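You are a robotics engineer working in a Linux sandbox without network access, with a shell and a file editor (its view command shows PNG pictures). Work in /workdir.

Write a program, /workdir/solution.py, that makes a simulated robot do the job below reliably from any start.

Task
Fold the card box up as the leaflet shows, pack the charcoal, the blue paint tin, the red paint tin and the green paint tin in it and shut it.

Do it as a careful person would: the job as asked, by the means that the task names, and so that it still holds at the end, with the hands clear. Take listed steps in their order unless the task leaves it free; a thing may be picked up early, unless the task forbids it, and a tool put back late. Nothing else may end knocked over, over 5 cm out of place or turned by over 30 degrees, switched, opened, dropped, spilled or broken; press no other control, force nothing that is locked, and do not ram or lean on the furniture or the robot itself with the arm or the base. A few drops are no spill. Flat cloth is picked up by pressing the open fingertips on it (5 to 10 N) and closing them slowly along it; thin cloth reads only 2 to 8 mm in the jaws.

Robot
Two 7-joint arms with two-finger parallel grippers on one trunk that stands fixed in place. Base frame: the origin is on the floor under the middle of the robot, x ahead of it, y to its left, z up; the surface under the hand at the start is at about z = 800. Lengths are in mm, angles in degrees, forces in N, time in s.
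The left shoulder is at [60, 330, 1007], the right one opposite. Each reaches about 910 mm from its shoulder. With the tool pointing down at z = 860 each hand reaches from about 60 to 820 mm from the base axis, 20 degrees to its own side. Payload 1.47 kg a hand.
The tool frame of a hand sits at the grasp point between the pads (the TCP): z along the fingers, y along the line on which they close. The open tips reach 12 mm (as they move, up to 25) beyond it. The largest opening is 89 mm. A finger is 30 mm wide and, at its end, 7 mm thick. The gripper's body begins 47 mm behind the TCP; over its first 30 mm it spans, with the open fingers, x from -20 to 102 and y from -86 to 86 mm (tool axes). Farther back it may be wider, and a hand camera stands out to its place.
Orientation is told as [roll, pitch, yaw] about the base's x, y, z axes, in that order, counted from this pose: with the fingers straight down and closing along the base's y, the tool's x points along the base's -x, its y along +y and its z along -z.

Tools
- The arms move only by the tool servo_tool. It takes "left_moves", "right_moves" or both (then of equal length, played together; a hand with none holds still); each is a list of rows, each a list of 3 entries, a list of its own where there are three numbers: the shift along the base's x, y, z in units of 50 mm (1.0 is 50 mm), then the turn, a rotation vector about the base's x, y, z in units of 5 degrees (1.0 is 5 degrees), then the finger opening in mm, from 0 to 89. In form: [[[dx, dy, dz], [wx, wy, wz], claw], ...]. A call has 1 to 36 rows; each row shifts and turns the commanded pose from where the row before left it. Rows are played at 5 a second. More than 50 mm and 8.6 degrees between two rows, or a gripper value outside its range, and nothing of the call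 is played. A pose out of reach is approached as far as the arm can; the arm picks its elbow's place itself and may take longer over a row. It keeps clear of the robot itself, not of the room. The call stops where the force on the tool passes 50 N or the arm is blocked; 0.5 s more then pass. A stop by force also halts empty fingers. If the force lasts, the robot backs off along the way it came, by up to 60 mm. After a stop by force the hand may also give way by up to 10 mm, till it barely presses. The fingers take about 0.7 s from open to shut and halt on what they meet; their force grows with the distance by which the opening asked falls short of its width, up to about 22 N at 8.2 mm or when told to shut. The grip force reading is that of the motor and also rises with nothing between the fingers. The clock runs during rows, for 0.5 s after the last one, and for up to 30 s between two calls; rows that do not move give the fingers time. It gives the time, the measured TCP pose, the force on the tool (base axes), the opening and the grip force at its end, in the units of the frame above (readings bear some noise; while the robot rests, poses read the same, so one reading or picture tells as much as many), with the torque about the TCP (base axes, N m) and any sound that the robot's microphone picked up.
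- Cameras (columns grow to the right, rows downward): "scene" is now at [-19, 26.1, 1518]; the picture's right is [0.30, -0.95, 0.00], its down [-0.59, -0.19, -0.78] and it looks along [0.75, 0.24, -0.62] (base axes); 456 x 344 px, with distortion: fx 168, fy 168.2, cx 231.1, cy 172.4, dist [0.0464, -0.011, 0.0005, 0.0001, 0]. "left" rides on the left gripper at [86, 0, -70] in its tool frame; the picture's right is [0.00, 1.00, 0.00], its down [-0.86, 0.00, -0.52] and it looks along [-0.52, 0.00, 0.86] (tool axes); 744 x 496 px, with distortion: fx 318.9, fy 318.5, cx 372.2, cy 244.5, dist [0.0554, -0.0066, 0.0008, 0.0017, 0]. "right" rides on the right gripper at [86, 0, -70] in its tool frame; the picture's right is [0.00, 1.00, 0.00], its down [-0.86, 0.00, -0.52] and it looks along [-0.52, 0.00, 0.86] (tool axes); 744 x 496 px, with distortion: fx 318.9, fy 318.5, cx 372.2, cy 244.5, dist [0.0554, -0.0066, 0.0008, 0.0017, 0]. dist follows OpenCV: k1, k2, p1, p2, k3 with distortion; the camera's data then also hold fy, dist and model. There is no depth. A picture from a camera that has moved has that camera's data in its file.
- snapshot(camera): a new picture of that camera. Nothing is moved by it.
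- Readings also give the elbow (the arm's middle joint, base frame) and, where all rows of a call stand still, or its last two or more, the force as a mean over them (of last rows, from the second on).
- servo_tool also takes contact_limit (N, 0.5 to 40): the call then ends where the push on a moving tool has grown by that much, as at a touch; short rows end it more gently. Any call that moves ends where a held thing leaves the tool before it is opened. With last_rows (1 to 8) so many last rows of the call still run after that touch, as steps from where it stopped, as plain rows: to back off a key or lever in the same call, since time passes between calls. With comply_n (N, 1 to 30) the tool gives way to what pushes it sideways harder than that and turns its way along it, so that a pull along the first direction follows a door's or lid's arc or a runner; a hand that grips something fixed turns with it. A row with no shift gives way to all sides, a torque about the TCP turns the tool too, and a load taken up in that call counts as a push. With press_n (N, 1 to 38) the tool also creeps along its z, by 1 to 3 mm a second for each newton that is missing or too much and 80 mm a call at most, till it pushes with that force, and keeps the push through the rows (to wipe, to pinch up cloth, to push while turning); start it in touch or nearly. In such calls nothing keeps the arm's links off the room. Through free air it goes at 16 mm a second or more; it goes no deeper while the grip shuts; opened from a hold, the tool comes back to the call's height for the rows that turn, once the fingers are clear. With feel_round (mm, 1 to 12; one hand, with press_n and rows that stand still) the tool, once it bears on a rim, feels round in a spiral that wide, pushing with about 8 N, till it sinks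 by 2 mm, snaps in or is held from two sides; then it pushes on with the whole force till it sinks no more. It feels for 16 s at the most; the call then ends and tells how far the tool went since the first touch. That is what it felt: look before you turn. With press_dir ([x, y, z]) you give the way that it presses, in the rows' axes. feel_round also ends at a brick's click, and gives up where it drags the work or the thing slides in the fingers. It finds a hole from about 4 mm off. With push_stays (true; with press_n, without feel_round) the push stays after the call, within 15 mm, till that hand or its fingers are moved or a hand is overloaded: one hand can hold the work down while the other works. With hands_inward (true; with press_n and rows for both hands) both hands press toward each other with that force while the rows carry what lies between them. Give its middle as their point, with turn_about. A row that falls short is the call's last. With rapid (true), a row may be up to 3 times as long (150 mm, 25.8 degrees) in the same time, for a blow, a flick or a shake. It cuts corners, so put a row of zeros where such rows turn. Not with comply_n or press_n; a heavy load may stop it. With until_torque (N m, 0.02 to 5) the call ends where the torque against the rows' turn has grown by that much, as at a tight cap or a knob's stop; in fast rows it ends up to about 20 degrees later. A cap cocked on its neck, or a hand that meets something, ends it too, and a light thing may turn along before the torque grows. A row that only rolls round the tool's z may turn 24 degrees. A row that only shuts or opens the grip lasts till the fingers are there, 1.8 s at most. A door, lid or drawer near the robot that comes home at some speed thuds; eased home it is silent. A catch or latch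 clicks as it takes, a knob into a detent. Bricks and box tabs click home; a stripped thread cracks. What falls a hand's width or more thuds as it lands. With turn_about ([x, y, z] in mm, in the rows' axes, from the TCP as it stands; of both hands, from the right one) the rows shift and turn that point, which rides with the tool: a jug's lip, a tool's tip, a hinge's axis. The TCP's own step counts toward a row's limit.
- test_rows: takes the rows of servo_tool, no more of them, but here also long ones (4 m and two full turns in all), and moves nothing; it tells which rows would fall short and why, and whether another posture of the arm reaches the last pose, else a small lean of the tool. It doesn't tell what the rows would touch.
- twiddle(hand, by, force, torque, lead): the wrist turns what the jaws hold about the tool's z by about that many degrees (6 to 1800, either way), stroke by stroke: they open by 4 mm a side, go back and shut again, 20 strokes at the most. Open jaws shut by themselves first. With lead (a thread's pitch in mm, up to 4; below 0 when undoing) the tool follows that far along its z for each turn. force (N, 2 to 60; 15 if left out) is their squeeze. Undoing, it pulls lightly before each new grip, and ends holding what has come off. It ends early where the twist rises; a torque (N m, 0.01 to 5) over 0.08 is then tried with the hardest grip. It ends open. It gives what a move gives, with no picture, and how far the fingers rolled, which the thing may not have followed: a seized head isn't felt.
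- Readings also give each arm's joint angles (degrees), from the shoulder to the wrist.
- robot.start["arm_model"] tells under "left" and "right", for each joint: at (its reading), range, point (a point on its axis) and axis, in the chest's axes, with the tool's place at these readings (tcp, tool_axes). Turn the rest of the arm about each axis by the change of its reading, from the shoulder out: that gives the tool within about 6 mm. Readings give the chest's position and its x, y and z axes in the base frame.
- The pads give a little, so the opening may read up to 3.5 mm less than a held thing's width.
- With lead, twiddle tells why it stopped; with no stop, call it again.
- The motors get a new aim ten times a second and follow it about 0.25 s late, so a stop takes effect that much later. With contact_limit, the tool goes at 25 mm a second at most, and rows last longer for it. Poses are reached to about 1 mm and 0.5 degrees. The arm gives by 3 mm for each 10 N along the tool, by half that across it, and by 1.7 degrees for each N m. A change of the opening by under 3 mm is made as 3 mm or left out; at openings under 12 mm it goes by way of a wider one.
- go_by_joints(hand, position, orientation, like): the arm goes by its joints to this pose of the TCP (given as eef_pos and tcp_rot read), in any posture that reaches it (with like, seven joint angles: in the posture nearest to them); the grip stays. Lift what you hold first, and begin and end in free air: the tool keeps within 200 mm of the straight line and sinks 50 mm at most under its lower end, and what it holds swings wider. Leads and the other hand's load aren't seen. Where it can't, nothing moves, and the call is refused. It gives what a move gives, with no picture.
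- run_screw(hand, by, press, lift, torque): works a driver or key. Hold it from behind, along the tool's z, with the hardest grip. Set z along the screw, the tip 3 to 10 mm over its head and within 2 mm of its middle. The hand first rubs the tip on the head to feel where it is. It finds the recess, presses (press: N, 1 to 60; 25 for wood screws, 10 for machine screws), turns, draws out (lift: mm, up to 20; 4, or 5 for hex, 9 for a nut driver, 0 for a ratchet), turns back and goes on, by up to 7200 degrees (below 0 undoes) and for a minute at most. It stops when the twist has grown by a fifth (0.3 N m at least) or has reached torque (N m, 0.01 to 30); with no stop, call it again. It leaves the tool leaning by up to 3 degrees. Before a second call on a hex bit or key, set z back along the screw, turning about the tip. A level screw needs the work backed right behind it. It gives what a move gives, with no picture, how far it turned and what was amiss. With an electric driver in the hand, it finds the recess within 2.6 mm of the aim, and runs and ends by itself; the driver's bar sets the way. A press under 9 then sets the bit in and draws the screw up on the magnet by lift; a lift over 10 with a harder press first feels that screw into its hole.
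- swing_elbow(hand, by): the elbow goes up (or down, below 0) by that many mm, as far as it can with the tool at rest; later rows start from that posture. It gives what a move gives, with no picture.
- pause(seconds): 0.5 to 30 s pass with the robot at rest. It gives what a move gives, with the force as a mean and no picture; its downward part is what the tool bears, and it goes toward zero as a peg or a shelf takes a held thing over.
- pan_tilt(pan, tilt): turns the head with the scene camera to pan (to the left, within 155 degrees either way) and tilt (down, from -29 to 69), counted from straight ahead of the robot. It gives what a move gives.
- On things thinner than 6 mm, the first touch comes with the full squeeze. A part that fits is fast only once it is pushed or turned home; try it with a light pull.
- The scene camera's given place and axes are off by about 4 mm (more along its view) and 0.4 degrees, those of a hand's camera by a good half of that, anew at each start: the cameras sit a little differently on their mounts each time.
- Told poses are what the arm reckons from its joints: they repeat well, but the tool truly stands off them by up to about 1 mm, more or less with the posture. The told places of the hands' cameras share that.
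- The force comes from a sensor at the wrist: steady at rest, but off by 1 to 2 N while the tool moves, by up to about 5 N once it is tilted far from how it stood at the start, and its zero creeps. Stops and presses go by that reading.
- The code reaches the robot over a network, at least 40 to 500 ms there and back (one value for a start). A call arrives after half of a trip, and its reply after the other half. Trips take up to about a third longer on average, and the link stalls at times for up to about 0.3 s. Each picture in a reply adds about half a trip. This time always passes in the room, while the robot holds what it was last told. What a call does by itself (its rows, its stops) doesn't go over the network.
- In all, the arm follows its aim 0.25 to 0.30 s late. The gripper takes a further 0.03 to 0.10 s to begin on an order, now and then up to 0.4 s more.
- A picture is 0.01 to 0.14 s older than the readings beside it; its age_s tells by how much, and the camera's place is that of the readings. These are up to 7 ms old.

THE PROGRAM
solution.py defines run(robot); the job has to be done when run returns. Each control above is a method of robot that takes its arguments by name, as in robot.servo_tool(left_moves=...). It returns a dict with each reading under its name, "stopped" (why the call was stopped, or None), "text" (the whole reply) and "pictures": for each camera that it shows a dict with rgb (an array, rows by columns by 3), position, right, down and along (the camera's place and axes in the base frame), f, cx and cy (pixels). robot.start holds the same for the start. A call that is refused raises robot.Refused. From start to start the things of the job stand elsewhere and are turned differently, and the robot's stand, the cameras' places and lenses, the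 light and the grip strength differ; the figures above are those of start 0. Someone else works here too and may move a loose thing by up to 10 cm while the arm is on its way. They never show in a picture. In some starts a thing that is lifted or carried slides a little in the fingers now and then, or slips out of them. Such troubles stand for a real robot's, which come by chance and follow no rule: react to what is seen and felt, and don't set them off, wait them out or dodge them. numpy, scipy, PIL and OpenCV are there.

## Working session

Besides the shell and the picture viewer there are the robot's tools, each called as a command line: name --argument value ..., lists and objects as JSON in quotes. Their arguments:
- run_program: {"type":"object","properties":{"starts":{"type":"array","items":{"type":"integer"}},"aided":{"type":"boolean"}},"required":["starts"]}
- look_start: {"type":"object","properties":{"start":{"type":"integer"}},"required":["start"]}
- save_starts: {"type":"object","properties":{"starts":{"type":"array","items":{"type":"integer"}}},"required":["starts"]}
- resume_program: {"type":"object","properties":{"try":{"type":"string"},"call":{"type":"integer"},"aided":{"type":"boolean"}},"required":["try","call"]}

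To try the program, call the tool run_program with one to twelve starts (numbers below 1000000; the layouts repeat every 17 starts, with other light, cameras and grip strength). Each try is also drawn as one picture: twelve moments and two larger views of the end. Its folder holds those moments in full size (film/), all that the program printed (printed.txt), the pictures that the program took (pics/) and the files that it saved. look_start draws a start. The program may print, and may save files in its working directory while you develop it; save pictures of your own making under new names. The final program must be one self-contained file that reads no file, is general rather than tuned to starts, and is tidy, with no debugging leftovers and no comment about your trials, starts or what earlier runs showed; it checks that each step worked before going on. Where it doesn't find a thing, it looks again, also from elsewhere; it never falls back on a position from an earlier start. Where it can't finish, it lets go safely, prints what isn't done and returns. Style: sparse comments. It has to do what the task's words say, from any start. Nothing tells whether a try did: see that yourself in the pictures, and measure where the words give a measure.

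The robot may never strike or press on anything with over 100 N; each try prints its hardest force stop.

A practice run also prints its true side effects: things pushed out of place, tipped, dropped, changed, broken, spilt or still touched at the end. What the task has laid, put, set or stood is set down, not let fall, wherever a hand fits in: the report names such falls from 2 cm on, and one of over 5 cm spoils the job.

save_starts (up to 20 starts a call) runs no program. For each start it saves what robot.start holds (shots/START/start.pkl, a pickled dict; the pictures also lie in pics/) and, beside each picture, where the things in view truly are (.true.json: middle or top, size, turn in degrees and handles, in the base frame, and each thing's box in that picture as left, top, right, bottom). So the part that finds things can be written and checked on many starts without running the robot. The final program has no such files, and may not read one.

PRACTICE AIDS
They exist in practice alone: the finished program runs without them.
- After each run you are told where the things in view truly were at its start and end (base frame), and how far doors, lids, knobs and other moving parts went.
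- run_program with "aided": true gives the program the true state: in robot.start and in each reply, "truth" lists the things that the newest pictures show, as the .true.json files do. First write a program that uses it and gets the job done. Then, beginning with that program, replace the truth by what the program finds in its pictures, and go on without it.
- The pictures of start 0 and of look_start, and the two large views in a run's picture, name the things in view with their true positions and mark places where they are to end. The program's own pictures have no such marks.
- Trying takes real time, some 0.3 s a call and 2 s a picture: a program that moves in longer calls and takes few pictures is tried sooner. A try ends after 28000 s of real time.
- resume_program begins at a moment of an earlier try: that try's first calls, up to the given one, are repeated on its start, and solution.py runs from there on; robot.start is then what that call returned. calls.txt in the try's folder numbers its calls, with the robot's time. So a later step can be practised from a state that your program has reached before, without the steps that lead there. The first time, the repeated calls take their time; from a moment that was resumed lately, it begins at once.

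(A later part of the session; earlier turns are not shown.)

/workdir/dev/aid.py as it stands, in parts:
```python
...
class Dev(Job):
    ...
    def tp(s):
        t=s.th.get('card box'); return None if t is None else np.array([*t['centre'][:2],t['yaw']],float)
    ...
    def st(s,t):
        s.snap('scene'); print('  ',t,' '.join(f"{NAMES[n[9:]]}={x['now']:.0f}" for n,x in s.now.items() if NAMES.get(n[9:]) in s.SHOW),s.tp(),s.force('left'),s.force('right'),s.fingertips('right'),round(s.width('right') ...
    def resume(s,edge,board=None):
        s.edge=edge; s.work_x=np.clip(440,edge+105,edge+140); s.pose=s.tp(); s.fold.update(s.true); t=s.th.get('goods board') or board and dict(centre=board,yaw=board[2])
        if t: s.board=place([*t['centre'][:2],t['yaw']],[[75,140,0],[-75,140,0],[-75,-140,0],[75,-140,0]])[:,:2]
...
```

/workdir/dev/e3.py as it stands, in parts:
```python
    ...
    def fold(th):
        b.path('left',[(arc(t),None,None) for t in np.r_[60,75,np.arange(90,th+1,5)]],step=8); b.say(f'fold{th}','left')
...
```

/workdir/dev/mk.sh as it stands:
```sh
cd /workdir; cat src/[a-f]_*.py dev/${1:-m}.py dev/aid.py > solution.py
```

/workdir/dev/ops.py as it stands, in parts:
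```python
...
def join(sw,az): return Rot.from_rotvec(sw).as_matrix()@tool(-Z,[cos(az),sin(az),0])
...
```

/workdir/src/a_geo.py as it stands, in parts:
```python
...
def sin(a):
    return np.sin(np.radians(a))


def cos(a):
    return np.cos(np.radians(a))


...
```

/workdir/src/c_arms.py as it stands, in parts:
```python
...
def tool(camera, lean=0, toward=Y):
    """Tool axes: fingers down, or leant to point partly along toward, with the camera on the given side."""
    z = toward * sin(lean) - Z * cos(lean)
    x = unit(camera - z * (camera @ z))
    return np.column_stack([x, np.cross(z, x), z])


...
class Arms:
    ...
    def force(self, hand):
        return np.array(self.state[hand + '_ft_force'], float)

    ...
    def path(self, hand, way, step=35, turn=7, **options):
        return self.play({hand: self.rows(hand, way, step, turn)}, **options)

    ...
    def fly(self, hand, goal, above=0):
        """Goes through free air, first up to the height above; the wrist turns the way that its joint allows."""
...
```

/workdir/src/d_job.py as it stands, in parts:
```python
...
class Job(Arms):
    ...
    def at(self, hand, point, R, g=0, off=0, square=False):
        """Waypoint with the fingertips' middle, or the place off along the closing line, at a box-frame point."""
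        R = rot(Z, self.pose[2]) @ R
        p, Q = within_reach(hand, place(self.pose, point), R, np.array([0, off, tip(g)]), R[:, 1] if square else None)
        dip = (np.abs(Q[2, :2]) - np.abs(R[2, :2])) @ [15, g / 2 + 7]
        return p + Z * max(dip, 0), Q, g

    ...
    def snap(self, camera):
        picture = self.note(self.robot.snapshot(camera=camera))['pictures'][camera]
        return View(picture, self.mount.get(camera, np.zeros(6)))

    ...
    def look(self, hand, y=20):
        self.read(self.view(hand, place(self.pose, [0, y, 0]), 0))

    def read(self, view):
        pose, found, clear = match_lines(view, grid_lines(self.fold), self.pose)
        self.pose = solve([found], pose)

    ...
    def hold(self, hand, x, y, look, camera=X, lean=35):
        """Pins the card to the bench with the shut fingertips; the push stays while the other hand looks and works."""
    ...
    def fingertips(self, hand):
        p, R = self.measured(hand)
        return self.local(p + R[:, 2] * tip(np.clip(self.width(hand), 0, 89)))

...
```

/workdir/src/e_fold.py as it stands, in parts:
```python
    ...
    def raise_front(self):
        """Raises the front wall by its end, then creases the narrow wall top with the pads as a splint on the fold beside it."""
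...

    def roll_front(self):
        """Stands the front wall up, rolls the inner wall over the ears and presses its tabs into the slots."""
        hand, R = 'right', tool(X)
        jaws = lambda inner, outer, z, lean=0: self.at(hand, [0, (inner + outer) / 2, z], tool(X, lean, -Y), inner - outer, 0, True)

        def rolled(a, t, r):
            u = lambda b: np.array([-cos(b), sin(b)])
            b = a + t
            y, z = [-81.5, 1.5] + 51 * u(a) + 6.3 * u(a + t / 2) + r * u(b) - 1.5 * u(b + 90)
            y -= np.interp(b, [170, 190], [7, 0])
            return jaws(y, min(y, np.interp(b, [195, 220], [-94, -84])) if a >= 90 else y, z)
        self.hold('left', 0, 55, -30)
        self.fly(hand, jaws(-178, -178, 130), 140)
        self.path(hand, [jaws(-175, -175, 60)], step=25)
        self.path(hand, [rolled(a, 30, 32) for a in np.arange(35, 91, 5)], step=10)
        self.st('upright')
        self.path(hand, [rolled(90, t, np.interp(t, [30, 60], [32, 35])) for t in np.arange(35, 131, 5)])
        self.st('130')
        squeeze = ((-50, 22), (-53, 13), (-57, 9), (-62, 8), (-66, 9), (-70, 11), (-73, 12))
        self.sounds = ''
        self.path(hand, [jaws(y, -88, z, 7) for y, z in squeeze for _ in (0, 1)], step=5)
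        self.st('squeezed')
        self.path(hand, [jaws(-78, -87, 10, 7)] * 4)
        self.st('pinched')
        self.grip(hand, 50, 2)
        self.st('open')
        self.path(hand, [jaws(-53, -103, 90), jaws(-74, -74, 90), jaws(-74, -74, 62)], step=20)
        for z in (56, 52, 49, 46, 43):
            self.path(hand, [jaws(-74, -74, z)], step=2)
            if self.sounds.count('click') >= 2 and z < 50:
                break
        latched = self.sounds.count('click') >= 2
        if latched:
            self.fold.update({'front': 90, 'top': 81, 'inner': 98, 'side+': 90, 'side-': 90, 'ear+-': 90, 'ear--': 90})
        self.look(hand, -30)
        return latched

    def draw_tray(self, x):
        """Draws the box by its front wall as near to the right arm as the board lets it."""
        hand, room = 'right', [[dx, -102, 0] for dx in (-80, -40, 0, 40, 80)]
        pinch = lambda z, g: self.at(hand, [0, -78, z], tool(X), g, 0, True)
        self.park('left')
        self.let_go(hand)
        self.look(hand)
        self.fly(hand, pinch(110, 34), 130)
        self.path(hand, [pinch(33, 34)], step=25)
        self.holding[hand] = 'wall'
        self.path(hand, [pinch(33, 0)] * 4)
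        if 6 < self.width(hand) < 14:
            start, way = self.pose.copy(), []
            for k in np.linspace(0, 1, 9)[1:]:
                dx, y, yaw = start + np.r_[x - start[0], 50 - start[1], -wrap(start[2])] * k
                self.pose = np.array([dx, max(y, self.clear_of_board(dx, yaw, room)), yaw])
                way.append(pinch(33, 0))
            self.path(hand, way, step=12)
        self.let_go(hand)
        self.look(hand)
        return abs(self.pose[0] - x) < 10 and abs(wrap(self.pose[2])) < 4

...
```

View /workdir/dev/s.png

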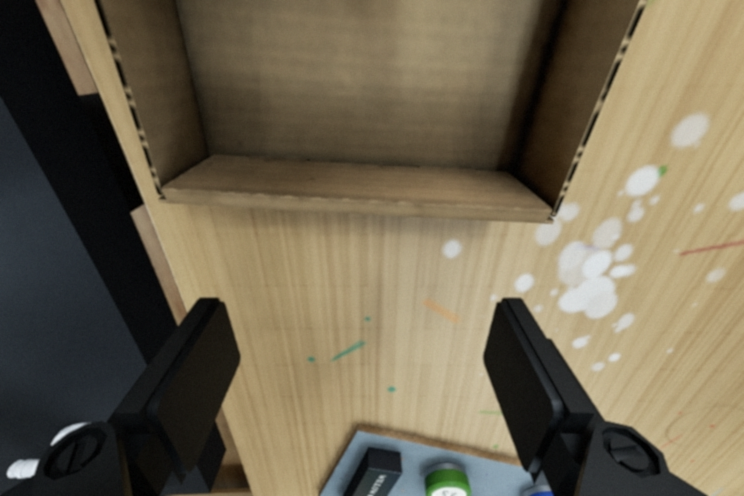

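```bash
cd /workdir; python3 - <<'EOF'
p='src/e_fold.py'; s=open(p).read()
a=s.index("    def roll_front(self):"); b=s.index("    def draw_tray")
s=s[:a]+'''    def roll_front(self):
        """Stands the front wall up and rolls the inner wall over the ears; the leaning palm presses its tabs into the slots."""
        hand = 'right'
        jaws = lambda inner, outer, z: self.at(hand, [25, (inner + outer) / 2, z + 10.6], tool(X, 45, X), inner - outer, 0, True)
        tilted = lambda y, z, tilt: self.at(hand, [25, y, z], tool(X, tilt, Y), 44, 22, True)
        over_top = lambda z: self.at(hand, [0, -76, z], tool(X), 0, 0, True)

        def rolled(a, t, r):
            u = lambda b: np.array([-cos(b), sin(b)])
            b = a + t
            y, z = [-81.5, 1.5] + 51 * u(a) + 6.3 * u(a + t / 2) + r * u(b) - 1.5 * u(b + 90)
            y -= np.interp(b, [170, 190], [7, 0])
            return jaws(y, min(y, np.interp(b, [195, 220], [-94, -84])) if a >= 90 else y, z)
        self.hold('left', 0, 55, -30)
        if self.fold['top'] + self.fold['inner'] < 75:
            self.fly(hand, jaws(-178, -178, 130), 140)
            self.path(hand, [jaws(-175, -175, 55)], step=25)
            self.path(hand, [rolled(a, 30, 30) for a in np.arange(30, 91, 5)], step=10)
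            self.path(hand, [rolled(90, t, np.interp(t, [30, 60], [30, 35])) for t in np.arange(35, 131, 5)])
        else:
            self.fly(hand, tilted(-170, 110, 40), 140)
            self.path(hand, [tilted(-170, 25, 40)] + [tilted(-83.5 - 44 * cos(a), 1.5 + 44 * sin(a), 40) for a in range(30, 91, 10)], step=15)
            self.st('A')
            self.path(hand, [tilted(-83.5, 45, 0), jaws(-46, -84, 32)], step=5)
        self.st('130')
        self.sounds = ''
        squeeze = ((-50, 22), (-53, 15), (-57, 12), (-62, 11), (-66, 11), (-70, 11), (-73, 10))
        self.path(hand, [jaws(y, -84, z) for y, z in squeeze for _ in (0, 1)], step=5)
        self.st('squeezed')
        for z in (5, 2, -1, -4):
            self.path(hand, [jaws(-74, -83.5, z)], step=2)
            if self.force(hand)[2] > 20:
                break
        self.path(hand, [jaws(-78.5, -78.5, z)] * 3)
        self.st('pinched')
        self.path(hand, [jaws(-70, -87, z + 2)] * 6)
        self.st('loose')
        self.path(hand, [jaws(-70, -87, z + 2)] * 3)
        self.st('loose')
        self.path(hand, [jaws(-58, -98, 14)] * 2 + [jaws(-58, -98, 90)], step=20)
        self.st('off')
        self.path(hand, [over_top(95), over_top(62)], step=20)
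        for z in (56, 52, 48, 44, 41):
            self.path(hand, [over_top(z)], step=2)
            if self.force(hand)[2] > 18:
                break
        latched = self.sounds.count('click') >= 2
        if latched:
            self.fold.update({'front': 90, 'top': 85, 'inner': 94, 'side+': 90, 'side-': 90, 'ear+-': 90, 'ear--': 90})
        else:
            self.fold.update(front=50, top=45, inner=60)
        self.look(hand, -30)
        return latched

'''+s[b:]
open(p,'w').write(s)
EOF
cat > dev/t1.py <<'EOF'
TRACE=['raise_front','roll_front']
def main(s):
    s.snap('scene'); e=[e for e in (270,320,370,420,470) if e+90<s.tp()[0]<e+160][0]; s.resume(e); s.holding['left']=(0,55); s.SHOW=('front','top','inner')
    if s.fold['front']<10: s.raise_front()
    s.roll_front()
EOF
sh dev/mk.sh t1; tail -1 runs/068_start6/calls.txt
```

```text
182 399.2 s snapshot
```

resume_program --try "068_start6" --call 182 --aided true

```text
start 6: the program ran to its end; ended at 413 s after 7 calls; force stops 1, the hardest at 52 N; side effects: paint parcel is still touched; paint parcel inner is still touched; picture: runs/071_start6/film.png
truly, at the start (base frame, mm): card box middle [486.0, 112.0, 801.0], turned 13.0 degrees; charcoal middle [415.0, -265.0, 819.0], turned -107.0 degrees; card box inside top [485.0, 113.0, 803.0], turned 13.0 degrees; blue paint tin middle [615.0, -300.0, 819.0], turned -120.0 degrees; red paint tin middle [533.0, -345.0, 819.0], turned -105.0 degrees; green paint tin middle [499.0, -258.0, 819.0], turned -90.0 degrees; card box left front ear middle [396.0, -20.0, 801.0], turned to -0.0 degrees (shut 90.0, open 0.0); card box left side middle [371.0, 85.0, 801.0], turned to 0.0 degrees (shut 90.0, open 0.0); card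 box front wall middle [510.0, 7.0, 801.0], turned to -0.0 degrees (shut 90.0, open 0.0); card box wall top middle [516.0, -21.0, 801.0], turned to -0.0 degrees (shut 90.0, open 0.0); card box inner wall middle [523.0, -49.0, 801.0], turned to -0.0 degrees (shut 90.0, open 0.0); card box left back ear middle [347.0, 189.0, 801.0], turned to 0.0 degrees (shut 90.0, open 0.0); card box back wall middle [461.0, 216.0, 801.0], turned to -0.0 degrees (shut 90.0, open 0.0); card box right front ear middle [624.0, 34.0, 801.0], turned to -0.0 degrees (shut 90.0, open 0.0); card box right side middle [600.0, 138.0, 801.0], turned to 0.0 degrees (shut 90.0, open 0.0); card box left lid wing middle [333.0, 294.0, 801.0], turned to 0.0 degrees (shut 90.0, open 0.0)
truly, at the end (base frame, mm): card box middle [416.0, 164.0, 801.0], turned -3.0 degrees; charcoal middle [415.0, -265.0, 819.0], turned -107.0 degrees; card box inside top [416.0, 166.0, 803.0], turned -3.0 degrees; card box inner wall middle [411.0, 74.0, 850.0], turned to 63.8 degrees (shut 90.0, open 0.0); card box back wall middle [422.0, 271.0, 802.0], turned to 0.2 degrees (shut 90.0, open 0.0); card box wall top middle [410.0, 48.0, 842.0], turned to 57.5 degrees (shut 90.0, open 0.0); card box left back ear middle [358.0, 247.0, 827.0], turned to 87.9 degrees (shut 90.0, open 0.0); card box front wall middle [410.0, 65.0, 820.0], turned to 46.6 degrees (shut 90.0, open 0.0); card box right back ear middle [484.0, 239.0, 827.0], turned to 88.0 degrees (shut 90.0, open 0.0); card box right front ear middle [474.0, 82.0, 828.0], turned to 90.2 degrees (shut 90.0, open 0.0); card box left front ear middle [350.0, 88.0, 827.0], turned to 88.4 degrees (shut 90.0, open 0.0); card box left side middle [325.0, 169.0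, 827.0], turned to 90.2 degrees (shut 90.0, open 0.0); card box right side middle [508.0, 159.0, 827.0], turned to 89.0 degrees (shut 90.0, open 0.0); card box lid middle [428.0, 373.0, 802.0], turned to -0.3 degrees (shut 90.0, open 0.0); card box left lid wing middle [322.0, 382.0, 802.0], turned to 0.1 degrees (shut 90.0, open 0.0); card box lid flap middle [433.0, 470.0, 802.0], turned to 0.0 degrees (shut 90.0, open 0.0)
truly, parts that move: card box left front ear turns from 90 (shut) to 0 (open) degrees: -0 at the start, -0 to 104.5 on the way, 88.4 at the end; card box left side turns from 90 (shut) to 0 (open) degrees: 0 at the start, 0 to 90.3 on the way, 90.2 at the end; card box front wall turns from 90 (shut) to 0 (open) degrees: -0 at the start, -0 to 90.5 on the way, 46.6 at the end; card box wall top turns from 90 (shut) to 0 (open) degrees: -0 at the start, -0 to 69.5 on the way, 57.5 at the end; card box inner wall turns from 90 (shut) to 0 (open) degrees: -0 at the start, -0 to 110.5 on the way, 63.8 at the end; card box left back ear turns from 90 (shut) to 0 (open) degrees: 0 at the start, 0 to 88 on the way, 87.9 at the end; card box back wall turns from 90 (shut) to 0 (open) degrees: -0 at the start, -0 to 0.4 on the way, 0.2 at the end; card box right front ear turns from 90 (shut) to 0 (open) degrees: -0 at the start, -0 to 104.5 on the way, 90.2 at the end
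   STOPPED: stopped in row 4 (right hand): the force on the tool passed its limit at 52 N (the readings are fr    r=f(s,*a,**k); s.say(name+' '+' '.join(str(x) for x in a[:2] if isinstance(x,(str,int)))+(f' -> {r:.1f}' i
```

resume_program --try "059_start8" --call 156 --aided true

```text
start 8: the program ran to its end; ended at 507 s after 52 calls; force stops 0; side effects: paint parcel is still touched; picture: runs/072_start8/film.png
truly, at the start (base frame, mm): card box middle [563.0, 252.0, 801.0], turned 26.0 degrees; charcoal middle [708.0, -10.0, 819.0], turned 134.0 degrees; card box inside top [563.0, 253.0, 803.0], turned 26.0 degrees; blue paint tin middle [581.0, -168.0, 819.0], turned 121.0 degrees; red paint tin middle [581.0, -74.0, 819.0], turned 136.0 degrees; green paint tin middle [674.0, -86.0, 819.0], turned 151.0 degrees; goods board middle [633.0, -76.0, 804.0], turned 131.0 degrees; card box left side middle [458.0, 200.0, 801.0], turned to 0.0 degrees (shut 90.0, open 0.0); card box left front ear middle [506.0, 104.0, 801.0], turned to -0.0 degrees (shut 90.0, open 0.0); card box left back ear middle [411.0, 296.0, 801.0], turned to 0.0 degrees (shut 90.0, open 0.0); rinsing jar middle [720.0, -320.0, 850.0], turned 90.0 degrees; card box front wall middle [611.0, 156.0, 801.0], turned to -0.0 degrees (shut 90.0, open 0.0); tube tray middle [460.0, -500.0, 815.0], turned 90.0 degrees; card box wall top middle [624.0, 130.0, 801.0], turned to -0.0 degrees (shut 90.0, open 0.0); card box inner wall middle [636.0, 104.0, 801.0], turned to -0.0 degrees (shut 90.0, open 0.0); card box back wall middle [516.0, 348.0, 801.0], turned to -0.0 degrees (shut 90.0, open 0.0)
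truly, at the end (base frame, mm): card box middle [479.0, 202.0, 801.0], turned 2.0 degrees; charcoal middle [708.0, -10.0, 819.0], turned 134.0 degrees; card box inside top [479.0, 204.0, 803.0], turned 2.0 degrees; blue paint tin middle [581.0, -168.0, 819.0], turned 121.0 degrees; red paint tin middle [581.0, -74.0, 819.0], turned 136.0 degrees; green paint tin middle [674.0, -86.0, 819.0], turned 151.0 degrees; card box back wall middle [476.0, 309.0, 801.0], turned to 0.0 degrees (shut 90.0, open 0.0); card box right back ear middle [540.0, 284.0, 827.0], turned to 86.3 degrees (shut 90.0, open 0.0); card box left back ear middle [413.0, 280.0, 827.0], turned to 86.6 degrees (shut 90.0, open 0.0); card box right side middle [571.0, 204.0, 827.0], turned to 89.2 degrees (shut 90.0, open 0.0); card box left side middle [387.0, 199.0, 827.0], turned to 89.4 degrees (shut 90.0, open 0.0); card box lid middle [473.0, 411.0, 802.0], turned to -0.0 degrees (shut 90.0, open 0.0); card box inner wall middle [481.0, 127.0, 828.0], turned to 92.6 degrees (shut 90.0, open 0.0); card box wall top middle [481.0, 123.0, 853.0], turned to 86.6 degrees (shut 90.0, open 0.0); card box front wall middle [481.0, 120.0, 827.0], turned to 89.4 degrees (shut 90.0, open 0.0); card box right front ear middle [544.0, 125.0, 827.0], turned to 89.6 degrees (shut 90.0, open 0.0)
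truly, parts that move: card box left side turns from 90 (shut) to 0 (open) degrees: 0 at the start, 0 to 156.8 on the way, 89.4 at the end; card box left front ear turns from 90 (shut) to 0 (open) degrees: -0 at the start, -65.3 to 148.6 on the way, 90.2 at the end; card box left back ear turns from 90 (shut) to 0 (open) degrees: 0 at the start, -65.3 to 146.3 on the way, 86.6 at the end; card box front wall turns from 90 (shut) to 0 (open) degrees: -0 at the start, -0.1 to 90.6 on the way, 89.4 at the end; card box wall top turns from 90 (shut) to 0 (open) degrees: -0 at the start, -0 to 86.6 on the way, 86.6 at the end; card box inner wall turns from 90 (shut) to 0 (open) degrees: -0 at the start, -0 to 107.3 on the way, 92.6 at the end; card box back wall turns from 90 (shut) to 0 (open) degrees: -0 at the start, -0 to -0 on the way, 0 at the end; card box left lid wing turns from 90 (shut) to 0 (open) degrees: 0 at the start, 0 to 0.1 on the way, 0.1 at the end
   STOPPED: stopped in row 20 (right hand): the held thing left the tool; the commanded pose is now the measur
```

```bash
cd /workdir; for r in $(ls runs | tail -2); do echo $r; cat runs/$r/trace.txt; done
```

```text
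071_start6
   130 inner=56 top=64 front=51 [415. 163.  -3.] [ 1.1  0.7 30.3] [-10.3 -15.1  30.3] [ 24.8 -69.3  61.6] 40.4
   STOPPED: stopped in row 4 (right hand): the force on the tool passed its limit at 52 N (the readings are from
Traceback (most recent call last):
  File "solution.py", line 1002, in run
    try: main(s)
         ~~~~^^^
  File "solution.py", line 944, in main
    s.roll_front()
    ~~~~~~~~~~~~^^
  File "solution.py", line 996, in g
    r=f(s,*a,**k); s.say(name+' '+' '.join(str(x) for x in a[:2] if isinstance(x,(str,int)))+(f' -> {r:.1f}' if isinstance(r,float) else ' FALSE' if r is not None and not r else '')); return r
  File "solution.py", line 714, in roll_front
    self.path(hand, [jaws(y, -84, z) for y, z in squeeze for _ in (0, 1)], step=5)
    ~~~~~~~~~^^^^^^^^^^^^^^^^^^^^^^^^^^^^^^^^^^^^^^^^^^^^^^^^^^^^^^^^^^^^^^^^^^^^^
  File "solution.py", line 340, in path
    return self.play({hand: self.rows(hand, way, step, turn)}, **options)
           ~~~~~~~~~^^^^^^^^^^^^^^^^^^^^^^^^^^^^^^^^^^^^^^^^^^^^^^^^^^^^^
  File "solution.py", line 336, in play
    raise Blocked(stop)
<run_path>.Blocked: stopped in row 4 (right hand): the force on the tool passed its limit at 52 N (the readings are from after the stop); the commanded pose is now the measured one
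  7  412s end [416. 164.  -3.] err [-1. -1.  0.] ear-+=88 ear++=88 side-=90 side+=89 ear--=89 ear+-=90 inner=64 front=47 top=58
072_start8
   splint inner=4 top=0 front=88 [478. 202.   1.] [-1.1  2.3 30.4] [-0.4 -2.8  0.2] [  0.8 -84.9  53.1] 3.1
   down inner=20 top=72 front=1 [479. 202.   2.] [-1.3  2.6 32.4] [-2.6 -5.7  4.7] [   2.1 -135.     4.6] 4.5
   up inner=0 top=12 front=79 [479. 202.   2.] [-1.3  2.9 32.4] [-0.4 -4.3  3.3] [  1.8 -92.6  54.3] 3.1
 25  461s raise_front  [479. 202.   2.] err [0. 0. 0.] ear++=86 ear-+=87 side+=87 side-=89 ear+-=88 ear--=88 inner=16 top=26 front=37
   STOPPED: stopped in row 20 (right hand): the held thing left the tool; the commanded pose is now the measured
   130 top=70 inner=57 front=90 [479. 202.   2.] [-1.   2.4 32.3] [2.9 0.2 5.1] [ 26.2 -65.8  46.6] 34.7
   squeezed top=76 inner=93 front=89 [479. 202.   2.] [-1.   2.5 32.4] [0.5 1.3 6.8] [ 25.6 -75.1  25.2] 17.1
   pinched inner=107 front=90 top=73 [479. 202.   2.] [-0.1  2.6 31.4] [-4.9 -8.1 21.8] [ 26.5 -78.4  21.8] 9.5
   !! 39 heard: click, click
   loose inner=94 front=90 top=85 [479. 202.   2.] [-0.8  2.5 32.2] [ 0.2 -0.9  9.4] [ 25.4 -76.8  16.3] 16.5
   loose inner=94 front=90 top=85 [479. 202.   2.] [-0.9  2.5 32.3] [ 0.3 -0.7  9.3] [ 25.4 -76.8  16.3] 16.5
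   off top=85 inner=94 front=89 [479. 202.   2.] [-0.9  2.5 32. ] [ 0.6  0.1 -0.4] [ 24.8 -78.2  99.5] 39.5
 52  506s roll_front  [479. 202.   2.] err [0. 0. 0.] side+=89 ear+-=90 ear--=90 inner=93 top=87 front=89
```

```bash
cd /workdir; python3 - <<'EOF'
p='src/e_fold.py'; s=open(p).read()
s=s.replace("""        self.st('loose')
        self.path(hand, [jaws(-70, -87, z + 2)] * 3)
        self.st('loose')
""","""        self.st('loose')
""").replace("""        self.st('off')
        self.path(hand, [over_top(95), over_top(62)], step=20)
        for z in (56, 52, 48, 44, 41):
            self.path(hand, [over_top(z)], step=2)
            if self.force(hand)[2] > 18:
                break
""","""        if self.sounds.count('click') < 2:
            self.path(hand, [over_top(95), over_top(62)], step=20)
            for z in (56, 52, 48, 44):
                if self.force(hand)[2] < 14:
                    self.path(hand, [over_top(z)], step=2)
""")
open(p,'w').write(s)
EOF
sed -i "s/    if s.fold\['front'\]<10: s.raise_front()/    if s.fold['front']<10: s.raise_front()\n    else: s.fold.update(top=45,inner=60)/" dev/t1.py; sh dev/mk.sh t1
```

```text
(no output)
```

resume_program --try "068_start6" --call 182 --aided true

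```text
start 6: the program ran to its end; ended at 424 s after 19 calls; force stops 0; side effects: paint parcel is still touched; picture: runs/073_start6/film.png
truly, at the start (base frame, mm): card box middle [486.0, 112.0, 801.0], turned 13.0 degrees; charcoal middle [415.0, -265.0, 819.0], turned -107.0 degrees; card box inside top [485.0, 113.0, 803.0], turned 13.0 degrees; blue paint tin middle [615.0, -300.0, 819.0], turned -120.0 degrees; red paint tin middle [533.0, -345.0, 819.0], turned -105.0 degrees; green paint tin middle [499.0, -258.0, 819.0], turned -90.0 degrees; card box left front ear middle [396.0, -20.0, 801.0], turned to -0.0 degrees (shut 90.0, open 0.0); card box left side middle [371.0, 85.0, 801.0], turned to 0.0 degrees (shut 90.0, open 0.0); card box front wall middle [510.0, 7.0, 801.0], turned to -0.0 degrees (shut 90.0, open 0.0); card box wall top middle [516.0, -21.0, 801.0], turned to -0.0 degrees (shut 90.0, open 0.0); card box inner wall middle [523.0, -49.0, 801.0], turned to -0.0 degrees (shut 90.0, open 0.0); card box left back ear middle [347.0, 189.0, 801.0], turned to 0.0 degrees (shut 90.0, open 0.0); card box back wall middle [461.0, 216.0, 801.0], turned to -0.0 degrees (shut 90.0, open 0.0); card box right front ear middle [624.0, 34.0, 801.0], turned to -0.0 degrees (shut 90.0, open 0.0); card box right side middle [600.0, 138.0, 801.0], turned to 0.0 degrees (shut 90.0, open 0.0); card box left lid wing middle [333.0, 294.0, 801.0], turned to 0.0 degrees (shut 90.0, open 0.0)
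truly, at the end (base frame, mm): card box middle [415.0, 163.0, 801.0], turned -3.0 degrees; charcoal middle [415.0, -265.0, 819.0], turned -107.0 degrees; card box inside top [415.0, 165.0, 803.0], turned -3.0 degrees; blue paint tin middle [615.0, -300.0, 819.0], turned -120.0 degrees; red paint tin middle [533.0, -345.0, 819.0], turned -105.0 degrees; green paint tin middle [499.0, -258.0, 819.0], turned -90.0 degrees; card box back wall middle [421.0, 271.0, 802.0], turned to 0.4 degrees (shut 90.0, open 0.0); card box left back ear middle [357.0, 246.0, 827.0], turned to 87.9 degrees (shut 90.0, open 0.0); card box right back ear middle [483.0, 239.0, 827.0], turned to 88.0 degrees (shut 90.0, open 0.0); card box left side middle [324.0, 168.0, 827.0], turned to 90.1 degrees (shut 90.0, open 0.0); card box right side middle [507.0, 158.0, 827.0], turned to 88.9 degrees (shut 90.0, open 0.0); card box lid middle [427.0, 372.0, 802.0], turned to -0.4 degrees (shut 90.0, open 0.0); card box inner wall middle [411.0, 89.0, 828.0], turned to 97.5 degrees (shut 90.0, open 0.0); card box wall top middle [411.0, 85.0, 853.0], turned to 81.6 degrees (shut 90.0, open 0.0); card box front wall middle [411.0, 82.0, 827.0], turned to 89.5 degrees (shut 90.0, open 0.0); card box left front ear middle [349.0, 89.0, 827.0], turned to 89.6 degrees (shut 90.0, open 0.0)
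truly, parts that move: card box left front ear turns from 90 (shut) to 0 (open) degrees: -0 at the start, -0 to 90.4 on the way, 89.6 at the end; card box left side turns from 90 (shut) to 0 (open) degrees: 0 at the start, 0 to 90.2 on the way, 90.1 at the end; card box front wall turns from 90 (shut) to 0 (open) degrees: -0 at the start, -0 to 90.5 on the way, 89.5 at the end; card box wall top turns from 90 (shut) to 0 (open) degrees: -0 at the start, -0 to 81.6 on the way, 81.6 at the end; card box inner wall turns from 90 (shut) to 0 (open) degrees: -0 at the start, -0 to 109.6 on the way, 97.5 at the end; card box left back ear turns from 90 (shut) to 0 (open) degrees: 0 at the start, 0 to 87.9 on the way, 87.9 at the end; card box back wall turns from 90 (shut) to 0 (open) degrees: -0 at the start, -0 to 0.4 on the way, 0.4 at the end; card box right front ear turns from 90 (shut) to 0 (open) degrees: -0 at the start, -0 to 90.3 on the way, 89.6 at the end
```

resume_program --try "059_start10" --call 146 --aided true

```text
start 10: the program ran to its end; ended at 429 s after 48 calls; force stops 0; side effects: paint parcel is still touched; picture: runs/074_start10/film.png
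truly, at the start (base frame, mm): card box middle [665.0, 99.0, 801.0], turned 27.0 degrees; charcoal middle [672.0, -372.0, 819.0], turned 2.0 degrees; card box inside top [664.0, 100.0, 803.0], turned 27.0 degrees; blue paint tin middle [642.0, -171.0, 819.0], turned -11.0 degrees; red paint tin middle [711.0, -235.0, 819.0], turned 4.0 degrees; green paint tin middle [639.0, -295.0, 819.0], turned 19.0 degrees; goods board middle [675.0, -272.0, 804.0], turned -1.0 degrees; card box left back ear middle [512.0, 140.0, 801.0], turned to 0.0 degrees (shut 90.0, open 0.0); card box left side middle [560.0, 45.0, 801.0], turned to 0.0 degrees (shut 90.0, open 0.0); card box left lid wing middle [473.0, 239.0, 801.0], turned to 0.0 degrees (shut 90.0, open 0.0); card box left front ear middle [610.0, -50.0, 801.0], turned to -0.0 degrees (shut 90.0, open 0.0); tube tray middle [560.0, -650.0, 815.0], turned 90.0 degrees
truly, at the end (base frame, mm): card box middle [580.0, 164.0, 801.0], turned -2.0 degrees; charcoal middle [672.0, -372.0, 819.0], turned 2.0 degrees; card box inside top [580.0, 165.0, 803.0], turned -2.0 degrees; blue paint tin middle [642.0, -171.0, 819.0], turned -11.0 degrees; red paint tin middle [711.0, -235.0, 819.0], turned 4.0 degrees; green paint tin middle [639.0, -295.0, 819.0], turned 19.0 degrees; card box back wall middle [583.0, 271.0, 802.0], turned to 0.3 degrees (shut 90.0, open 0.0); card box right back ear middle [646.0, 242.0, 828.0], turned to 85.9 degrees (shut 90.0, open 0.0); card box left back ear middle [519.0, 245.0, 827.0], turned to 87.9 degrees (shut 90.0, open 0.0); card box right side middle [672.0, 161.0, 827.0], turned to 87.4 degrees (shut 90.0, open 0.0); card box left side middle [488.0, 166.0, 827.0], turned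 to 90.3 degrees (shut 90.0, open 0.0); card box lid middle [586.0, 373.0, 802.0], turned to -0.4 degrees (shut 90.0, open 0.0); card box right front ear middle [640.0, 81.0, 828.0], turned to 85.1 degrees (shut 90.0, open 0.0); card box left front ear middle [515.0, 86.0, 827.0], turned to 88.0 degrees (shut 90.0, open 0.0); card box inner wall middle [577.0, 73.0, 860.0], turned to 50.2 degrees (shut 90.0, open 0.0); card box front wall middle [577.0, 66.0, 821.0], turned to 50.4 degrees (shut 90.0, open 0.0)
truly, parts that move: card box left back ear turns from 90 (shut) to 0 (open) degrees: 0 at the start, -68 to 149.1 on the way, 87.9 at the end; card box left side turns from 90 (shut) to 0 (open) degrees: 0 at the start, 0 to 157.6 on the way, 90.3 at the end; card box left lid wing turns from 90 (shut) to 0 (open) degrees: 0 at the start, 0 to 0.1 on the way, 0.1 at the end; card box left front ear turns from 90 (shut) to 0 (open) degrees: -0 at the start, -68.1 to 149.4 on the way, 88 at the end; card box lid flap turns from 90 (shut) to 0 (open) degrees: 0 at the start, 0 to 0 on the way, 0 at the end; card box lid turns from 90 (shut) to 0 (open) degrees: -0 at the start, -0.4 to -0 on the way, -0.4 at the end; card box back wall turns from 90 (shut) to 0 (open) degrees: -0 at the start, -0 to 0.8 on the way, 0.3 at the end; card box right lid wing turns from 90 (shut) to 0 (open) degrees: 0 at the start, 0 to 0 on the way, 0 at the end
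 48  428s roll_front  FALSE [580. 164.  -2.] err [0. 0. 0.] side+=87 inner=50 top=60 front=50
```

```bash
cd /workdir; for r in $(ls runs | tail -2); do echo $r; cut -c1-170 runs/$r/trace.txt | head -20; done; sed -n 232,262p runs/059_start3/calls.txt | tr '\n' ';'
```

```text
073_start6
   A top=43 inner=61 front=88 [415. 163.  -3.] [-0.2  0.5 31.9] [-0.3 -2.2 -0.1] [ 24.7 -67.   59.7] 44.4
   130 top=53 inner=76 front=90 [415. 163.  -3.] [ 0.1  0.5 31.3] [-1.8 -1.3  0.7] [ 24.6 -64.2  43.5] 38.4
   squeezed inner=108 front=90 top=70 [415. 163.  -3.] [ 0.   0.3 31.2] [-1.1 -2.3  3.4] [ 25.6 -77.9  22.2] 11.6
   pinched inner=110 front=90 top=70 [415. 163.  -3.] [ 0.6  0.9 30.7] [ -5.5 -10.1  26. ] [ 25.2 -79.   17.9] 9.2
   !! 15 heard: click, click
   loose inner=98 front=90 top=82 [415. 163.  -3.] [ 0.   0.5 31.2] [-1.6 -4.4 15.6] [ 24.8 -76.2  15.5] 17.2
 19  424s roll_front  [415. 163.  -3.] err [0. 0. 0.] ear-+=88 ear++=88 side-=90 side+=89 ear--=90 ear+-=90 inner=98 front=90 top=82
074_start10
   splint inner=0 top=4 front=87 [580. 164.  -2.] [-0.5  1.8 31.2] [ 0.3 -2.   0. ] [  1.1 -85.7  52.6] 2.9
   down inner=14 top=76 front=1 [580. 164.  -2.] [ 0.1  1.5 30.7] [-2.7 -4.5  4.8] [   1.1 -135.3    5.4] 3.6
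   up inner=1 top=12 front=78 [580. 164.  -2.] [-0.2  1.5 30.9] [-1.5 -3.6  2.3] [  1.  -93.7  54. ] 3.1
 26  395s raise_front  [580. 164.  -2.] err [0. 0. 0.] ear++=86 ear-+=88 side+=84 side-=89 ear+-=85 ear--=88 inner=12 top=28 front=35
   130 top=80 inner=44 front=90 [580. 164.  -2.] [ 0.1  1.4 30.9] [-0.2  0.5  3.6] [ 27.  -65.   47.4] 36.5
   squeezed top=84 inner=82 front=89 [580. 164.  -2.] [ 0.1  1.3 30.9] [0.7 3.2 4.9] [ 27.5 -74.   25.8] 19.7
   pinched top=80 inner=88 front=89 [580. 164.  -2.] [ 0.5  1.  31.9] [-5.9 -2.6 21.5] [ 27.4 -74.4  25.8] 18.5
   loose inner=89 front=89 top=79 [580. 164.  -2.] [-0.4  1.  32.8] [0.  3.1 7.9] [ 25.6 -73.9  17.8] 19.9
 48  428s roll_front  FALSE [580. 164.  -2.] err [0. 0. 0.] side+=87 inner=50 top=60 front=50
232 539.3 s servo_tool;233 541.1 s servo_tool;234 543.0 s servo_tool;235 545.2 s servo_tool;236 547.4 s servo_tool;237 547.6 s snapshot;238 550.1 s servo_tool;239 551.7 s servo_tool;240 553.4 s servo_tool;241 554.9 s servo_tool;242 556.1 s servo_tool;243 557.2 s servo_tool;244 558.1 s servo_tool;245 559.0 s servo_tool;246 562.9 s servo_tool;247 564.7 s servo_tool;248 566.6 s servo_tool;249 569.9 s servo_tool;250 572.8 s servo_tool;251 574.4 s servo_tool;252 574.5 s snapshot;253 577.8 s servo_tool;254 580.9 s servo_tool;255 582.7 s servo_tool;256 585.0 s servo_tool;257 587.8 s servo_tool;258 588.0 s snapshot;259 590.5 s servo_tool;260 591.3 s servo_tool;261 593.1 s servo_tool;262 594.8 s servo_tool;
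```

```bash
cd /workdir; python3 - <<'EOF'
p='src/e_fold.py'; s=open(p).read()
s=s.replace("""        jaws = lambda inner, outer, z: self.at(hand, [25, (inner + outer) / 2, z + 10.6], tool(X, 45, X), inner - outer, 0, True)
        tilted = lambda y, z, tilt: self.at(hand, [25, y, z], tool(X, tilt, Y), 44, 22, True)
        over_top = lambda z: self.at(hand, [0, -76, z], tool(X), 0, 0, True)
""","""        tilted = lambda y, z, tilt: self.at(hand, [0, y, z], tool(X, tilt, Y), 44, 22, True)

        def jaws(inner, outer, z, lean=0):
            return self.at(hand, [lean * 0.55, (inner + outer) / 2, z + 15 * sin(lean)], tool(X, lean, X), inner - outer, 0, True)
""")
a=s.index("        squeeze = ((-50, 22)"); b=s.index("        latched = self.sounds")
s=s[:a]+"""        squeeze = ((-49, 22), (-51, 12), (-54, 6), (-58, 6), (-62, 8), (-66, 9), (-70, 11), (-73, 13), (-77, 14), (-77, 14))
        self.path(hand, [jaws(y, -83.5, z) for y, z in squeeze for _ in (0, 1)], step=5)
        self.st('squeezed')
        self.path(hand, [jaws(-71, -84, 14)] * 2 + [jaws(-71, -84, 12, 45)], step=5, turn=5)
        self.st('leant')
        for z in (7, 4, 1, -2):
            self.path(hand, [jaws(-71, -84, z, 45)], step=2)
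            if self.force(hand)[2] > 16:
                break
        self.st('palm')
        self.path(hand, [jaws(-78.5, -78.5, z, 45)] * 3)
        self.st('pinched')
        self.path(hand, [jaws(-70, -87, z, 45)] * 6)
        self.st('loose')
        self.path(hand, [jaws(-58, -98, 14, 45)] * 2 + [jaws(-58, -98, 90, 45)], step=20)
        if self.sounds.count('click') < 2:
            self.path(hand, [jaws(-76, -76, 95), jaws(-76, -76, 62)], step=20)
            for z in (56, 52, 48, 44):
                if self.force(hand)[2] < 14:
                    self.path(hand, [jaws(-76, -76, z)], step=2)
"""+s[b:]
open(p,'w').write(s)
EOF
sed -i "s/    else: s.fold.update(top=45,inner=60)/    else: s.fold.update(top=25,inner=15)/" dev/t1.py; sh dev/mk.sh t1
```

```text
(no output)
```

resume_program --try "074_start10" --call 172 --aided true

```text
start 10: the program ran to its end; ended at 433 s after 24 calls; force stops 0; side effects: paint parcel is still touched; picture: runs/075_start10/film.png
truly, at the start (base frame, mm): card box middle [665.0, 99.0, 801.0], turned 27.0 degrees; charcoal middle [672.0, -372.0, 819.0], turned 2.0 degrees; card box inside top [664.0, 100.0, 803.0], turned 27.0 degrees; blue paint tin middle [642.0, -171.0, 819.0], turned -11.0 degrees; red paint tin middle [711.0, -235.0, 819.0], turned 4.0 degrees; green paint tin middle [639.0, -295.0, 819.0], turned 19.0 degrees; goods board middle [675.0, -272.0, 804.0], turned -1.0 degrees; card box left back ear middle [512.0, 140.0, 801.0], turned to 0.0 degrees (shut 90.0, open 0.0); card box left side middle [560.0, 45.0, 801.0], turned to 0.0 degrees (shut 90.0, open 0.0); card box left lid wing middle [473.0, 239.0, 801.0], turned to 0.0 degrees (shut 90.0, open 0.0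); card box left front ear middle [610.0, -50.0, 801.0], turned to -0.0 degrees (shut 90.0, open 0.0); tube tray middle [560.0, -650.0, 815.0], turned 90.0 degrees
truly, at the end (base frame, mm): card box middle [579.0, 163.0, 801.0], turned -2.0 degrees; charcoal middle [672.0, -372.0, 819.0], turned 2.0 degrees; card box inside top [579.0, 165.0, 803.0], turned -2.0 degrees; blue paint tin middle [642.0, -171.0, 819.0], turned -11.0 degrees; red paint tin middle [711.0, -235.0, 819.0], turned 4.0 degrees; green paint tin middle [639.0, -295.0, 819.0], turned 19.0 degrees; card box back wall middle [583.0, 270.0, 802.0], turned to 0.4 degrees (shut 90.0, open 0.0); card box right back ear middle [645.0, 241.0, 827.0], turned to 85.9 degrees (shut 90.0, open 0.0); card box left back ear middle [519.0, 245.0, 827.0], turned to 87.9 degrees (shut 90.0, open 0.0); card box right side middle [671.0, 160.0, 827.0], turned to 89.2 degrees (shut 90.0, open 0.0); card box left side middle [488.0, 167.0, 827.0], turned to 90.0 degrees (shut 90.0, open 0.0); card box lid middle [587.0, 372.0, 802.0], turned to -0.4 degrees (shut 90.0, open 0.0); card box inner wall middle [576.0, 89.0, 828.0], turned to 95.3 degrees (shut 90.0, open 0.0); card box wall top middle [576.0, 85.0, 853.0], turned to 83.8 degrees (shut 90.0, open 0.0); card box front wall middle [576.0, 81.0, 827.0], turned to 89.5 degrees (shut 90.0, open 0.0); card box right front ear middle [639.0, 83.0, 827.0], turned to 89.6 degrees (shut 90.0, open 0.0)
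truly, parts that move: card box left back ear turns from 90 (shut) to 0 (open) degrees: 0 at the start, 0 to 88 on the way, 87.9 at the end; card box left side turns from 90 (shut) to 0 (open) degrees: 0 at the start, 0 to 90 on the way, 90 at the end; card box left lid wing turns from 90 (shut) to 0 (open) degrees: 0 at the start, 0 to 0.1 on the way, 0.1 at the end; card box left front ear turns from 90 (shut) to 0 (open) degrees: -0 at the start, -0 to 90.1 on the way, 89.6 at the end; card box back wall turns from 90 (shut) to 0 (open) degrees: 0 at the start, 0 to 0.8 on the way, 0.4 at the end; card box right back ear turns from 90 (shut) to 0 (open) degrees: 85.9 at the start, 85.9 to 85.9 on the way, 85.9 at the end; card box right side turns from 90 (shut) to 0 (open) degrees: 85.8 at the start, 83.9 to 90.3 on the way, 89.2 at the end; card box lid turns from 90 (shut) to 0 (open) degrees: -0 at the start, -0.4 to -0 on the way, -0.4 at the end
   STOPPED: stopped in row 20 (right hand): the held thing left the tool; the commanded pose is now the measur   STOPPED: stopped in row 8 (right hand): the held thing left the tool; the commanded pose is now the measure
```

resume_program --try "068_start6" --call 161 --aided true

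```text
start 6: the program ran to its end; ended at 405 s after 23 calls; force stops 0; side effects: paint parcel is still touched; picture: runs/076_start6/film.png
truly, at the start (base frame, mm): card box middle [486.0, 112.0, 801.0], turned 13.0 degrees; charcoal middle [415.0, -265.0, 819.0], turned -107.0 degrees; card box inside top [485.0, 113.0, 803.0], turned 13.0 degrees; blue paint tin middle [615.0, -300.0, 819.0], turned -120.0 degrees; red paint tin middle [533.0, -345.0, 819.0], turned -105.0 degrees; green paint tin middle [499.0, -258.0, 819.0], turned -90.0 degrees; card box left front ear middle [396.0, -20.0, 801.0], turned to -0.0 degrees (shut 90.0, open 0.0); card box left side middle [371.0, 85.0, 801.0], turned to 0.0 degrees (shut 90.0, open 0.0); card box front wall middle [510.0, 7.0, 801.0], turned to -0.0 degrees (shut 90.0, open 0.0); card box wall top middle [516.0, -21.0, 801.0], turned to -0.0 degrees (shut 90.0, open 0.0); card box inner wall middle [523.0, -49.0, 801.0], turned to -0.0 degrees (shut 90.0, open 0.0); card box left back ear middle [347.0, 189.0, 801.0], turned to 0.0 degrees (shut 90.0, open 0.0); card box back wall middle [461.0, 216.0, 801.0], turned to -0.0 degrees (shut 90.0, open 0.0); card box right front ear middle [624.0, 34.0, 801.0], turned to -0.0 degrees (shut 90.0, open 0.0); card box right side middle [600.0, 138.0, 801.0], turned to 0.0 degrees (shut 90.0, open 0.0); card box left lid wing middle [333.0, 294.0, 801.0], turned to 0.0 degrees (shut 90.0, open 0.0)
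truly, at the end (base frame, mm): card box middle [415.0, 163.0, 801.0], turned -3.0 degrees; charcoal middle [415.0, -265.0, 819.0], turned -107.0 degrees; card box inside top [415.0, 165.0, 803.0], turned -3.0 degrees; blue paint tin middle [615.0, -300.0, 819.0], turned -120.0 degrees; red paint tin middle [533.0, -345.0, 819.0], turned -105.0 degrees; green paint tin middle [499.0, -258.0, 819.0], turned -90.0 degrees; card box back wall middle [421.0, 270.0, 802.0], turned to 0.3 degrees (shut 90.0, open 0.0); card box left back ear middle [356.0, 246.0, 828.0], turned to 88.0 degrees (shut 90.0, open 0.0); card box right back ear middle [483.0, 239.0, 828.0], turned to 88.0 degrees (shut 90.0, open 0.0); card box left side middle [323.0, 168.0, 827.0], turned to 88.9 degrees (shut 90.0, open 0.0); card box right side middle [507.0, 158.0, 827.0], turned to 88.8 degrees (shut 90.0, open 0.0); card box lid middle [427.0, 372.0, 802.0], turned to -0.4 degrees (shut 90.0, open 0.0); card box inner wall middle [411.0, 89.0, 829.0], turned to 99.6 degrees (shut 90.0, open 0.0); card box wall top middle [411.0, 85.0, 853.0], turned to 79.5 degrees (shut 90.0, open 0.0); card box front wall middle [411.0, 82.0, 827.0], turned to 89.5 degrees (shut 90.0, open 0.0); card box left front ear middle [348.0, 89.0, 828.0], turned to 89.6 degrees (shut 90.0, open 0.0)
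truly, parts that move: card box left front ear turns from 90 (shut) to 0 (open) degrees: -0 at the start, -0 to 90.4 on the way, 89.6 at the end; card box left side turns from 90 (shut) to 0 (open) degrees: 0 at the start, 0 to 88.9 on the way, 88.9 at the end; card box front wall turns from 90 (shut) to 0 (open) degrees: -0 at the start, -0 to 90.5 on the way, 89.5 at the end; card box wall top turns from 90 (shut) to 0 (open) degrees: -0 at the start, -0 to 79.5 on the way, 79.5 at the end; card box inner wall turns from 90 (shut) to 0 (open) degrees: -0 at the start, -0 to 110.1 on the way, 99.6 at the end; card box left back ear turns from 90 (shut) to 0 (open) degrees: 0 at the start, 0 to 88 on the way, 88 at the end; card box back wall turns from 90 (shut) to 0 (open) degrees: -0 at the start, -0 to 0.7 on the way, 0.3 at the end; card box right front ear turns from 90 (shut) to 0 (open) degrees: -0 at the start, -0 to 93.9 on the way, 89.6 at the end
   STOPPED: stopped in row 20 (right hand): the held thing left the tool; the commanded pose is now the measur
```

```bash
cd /workdir; for r in $(ls runs | tail -2); do echo $r; cut -c1-170 runs/$r/trace.txt | head -20; done
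```

```text
075_start10
   STOPPED: stopped in row 20 (right hand): the held thing left the tool; the commanded pose is now the measured
   130 top=81 inner=44 front=89 [580. 164.  -2.] [ 0.1  1.3 30.8] [0.2 0.  3.5] [  0.7 -65.6  36.1] 36.5
   STOPPED: stopped in row 8 (right hand): the held thing left the tool; the commanded pose is now the measured 
   squeezed inner=109 front=90 top=71 [579. 163.  -2.] [ 0.1  1.  31.3] [ 4.3  4.2 -3.5] [ -0.1 -79.1  11.8] 9.6
   leant inner=101 front=90 top=78 [579. 163.  -2.] [ 0.3  0.8 31. ] [ 0.8 -1.7  0.6] [ 25.2 -77.2  23.1] 13.2
   !! 13 heard: click, click
   palm inner=99 front=90 top=80 [579. 163.  -2.] [ 0.8  0.9 30.5] [-2.1 -4.5 15. ] [ 24.3 -76.4  17.4] 13.9
   pinched inner=98 front=90 top=82 [579. 163.  -2.] [ 0.6  1.  30.7] [-2.7 -5.9 15.8] [ 24.4 -79.2  17.2] 9.6
   loose inner=95 front=90 top=84 [579. 163.  -2.] [ 0.6  0.8 30.7] [-0.7 -2.6 11.9] [ 24.5 -76.5  16.3] 17.3
 24  433s roll_front  [579. 163.  -2.] err [0. 0. 0.] ear++=86 ear-+=88 side+=89 side-=90 ear+-=90 ear--=90 front=90 inner=95 top=84
076_start6
   STOPPED: stopped in row 20 (right hand): the held thing left the tool; the commanded pose is now the measured
   130 top=64 inner=61 front=90 [415. 163.  -3.] [-0.2  0.6 31.3] [-3.1 -4.5  7.2] [ -0.5 -65.7  36.5] 35.6
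   squeezed inner=110 front=90 top=70 [414. 163.  -4.] [-1.2  0.2 32.8] [ 3.7  2.5 -4.2] [  0.9 -79.1  11.7] 9.6
   leant inner=104 front=90 top=70 [415. 163.  -3.] [-0.3  0.4 31.2] [-3.2 -2.  -2.8] [ 23.2 -76.7  21.9] 14.0
   palm inner=103 front=90 top=70 [415. 163.  -3.] [ 0.1  0.4 30.6] [-5.9 -8.5 16.3] [ 24.8 -76.2  18.4] 14.4
   pinched inner=110 front=90 top=71 [415. 163.  -3.] [ 0.5  0.4 30.5] [-8.7 -9.2 17.8] [ 25.1 -78.7  17.9] 9.6
   !! 19 heard: click, click
   loose inner=100 front=90 top=79 [415. 163.  -3.] [-0.2  0.4 31.2] [-3.1 -2.1 12.1] [ 24.9 -75.1  16.6] 17.2
 23  405s roll_front  [415. 163.  -3.] err [0. 0. 0.] ear-+=88 ear++=88 side-=89 side+=89 ear--=90 ear+-=90 front=90 inner=100 top=80
```

```bash
cd /workdir; python3 - <<'EOF'
p='src/e_fold.py'; s=open(p).read()
a=s.index("        if self.sounds.count('click') < 2:"); b=s.index("        latched = self.sounds")
s=s[:a]+"""        self.path(hand, [jaws(-77, -77, 95), jaws(-77, -77, 60)], step=20)
        for z in (53, 48, 44, 41):
            self.path(hand, [jaws(-77, -77, z)], step=2)
            if self.force(hand)[2] > 20:
                break
"""+s[b:]
s=''.join(l for l in s.splitlines(True) if 'self.st(' not in l)
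open(p,'w').write(s)
import pickle
L=pickle.load(open('runs/059_start3/log.pkl','rb'))
for e in L:
    if 225<e['n']<280: print(e['n'],e['cam'],e['state']['right_ft_force'],e['state']['right_eef_pos'],e['state']['right_tcp_rot'],e['state']['left_eef_pos'],{k:round(e['true'][k]) for k in('flap','lid','back')},e['th']['card box']['centre'])
EOF
cat > dev/t1.py <<'EOF'
TRACE=[]
def main(s):
    s.snap('scene'); s.resume(470); s.SHOW=('flap','lid','back'); s.st('x'); print(s.fingertips('left'), s.state['text'])
EOF
sh dev/mk.sh t1
```

```text
231 right [-0.7, 0.0, -0.1] [602.6, 57.1, 1027.2] [-3.7, 4.6, 179.7] [381.2, 497.3, 1060.0] {'flap': 0, 'lid': 0, 'back': 0} [622.0, 49.0, 802.0]
237 left [-4.3, -1.3, 31.3] [623.7, 81.3, 823.4] [-36.8, 1.1, 180.0] [621.8, 218.5, 1027.6] {'flap': 0, 'lid': 0, 'back': 0} [624.0, 50.0, 801.0]
252 left [-0.5, 0.2, -0.3] [379.8, -369.3, 1060.1] [0.1, 0.0, 179.9] [622.3, 68.5, 1027.7] {'flap': 16, 'lid': 0, 'back': 0} [625.0, 48.0, 802.0]
258 left [-4.4, -1.4, 30.9] [627.1, 80.6, 823.6] [-36.0, 1.0, 179.9] [624.1, 218.3, 1028.2] {'flap': 16, 'lid': 0, 'back': 0} [628.0, 49.0, 801.0]
277 left [-2.0, 0.0, 31.0] [627.8, 81.0, 823.7] [-36.1, 1.2, 179.9] [626.4, 226.3, 1028.1] {'flap': 50, 'lid': 0, 'back': 2} [628.0, 50.0, 801.0]
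```

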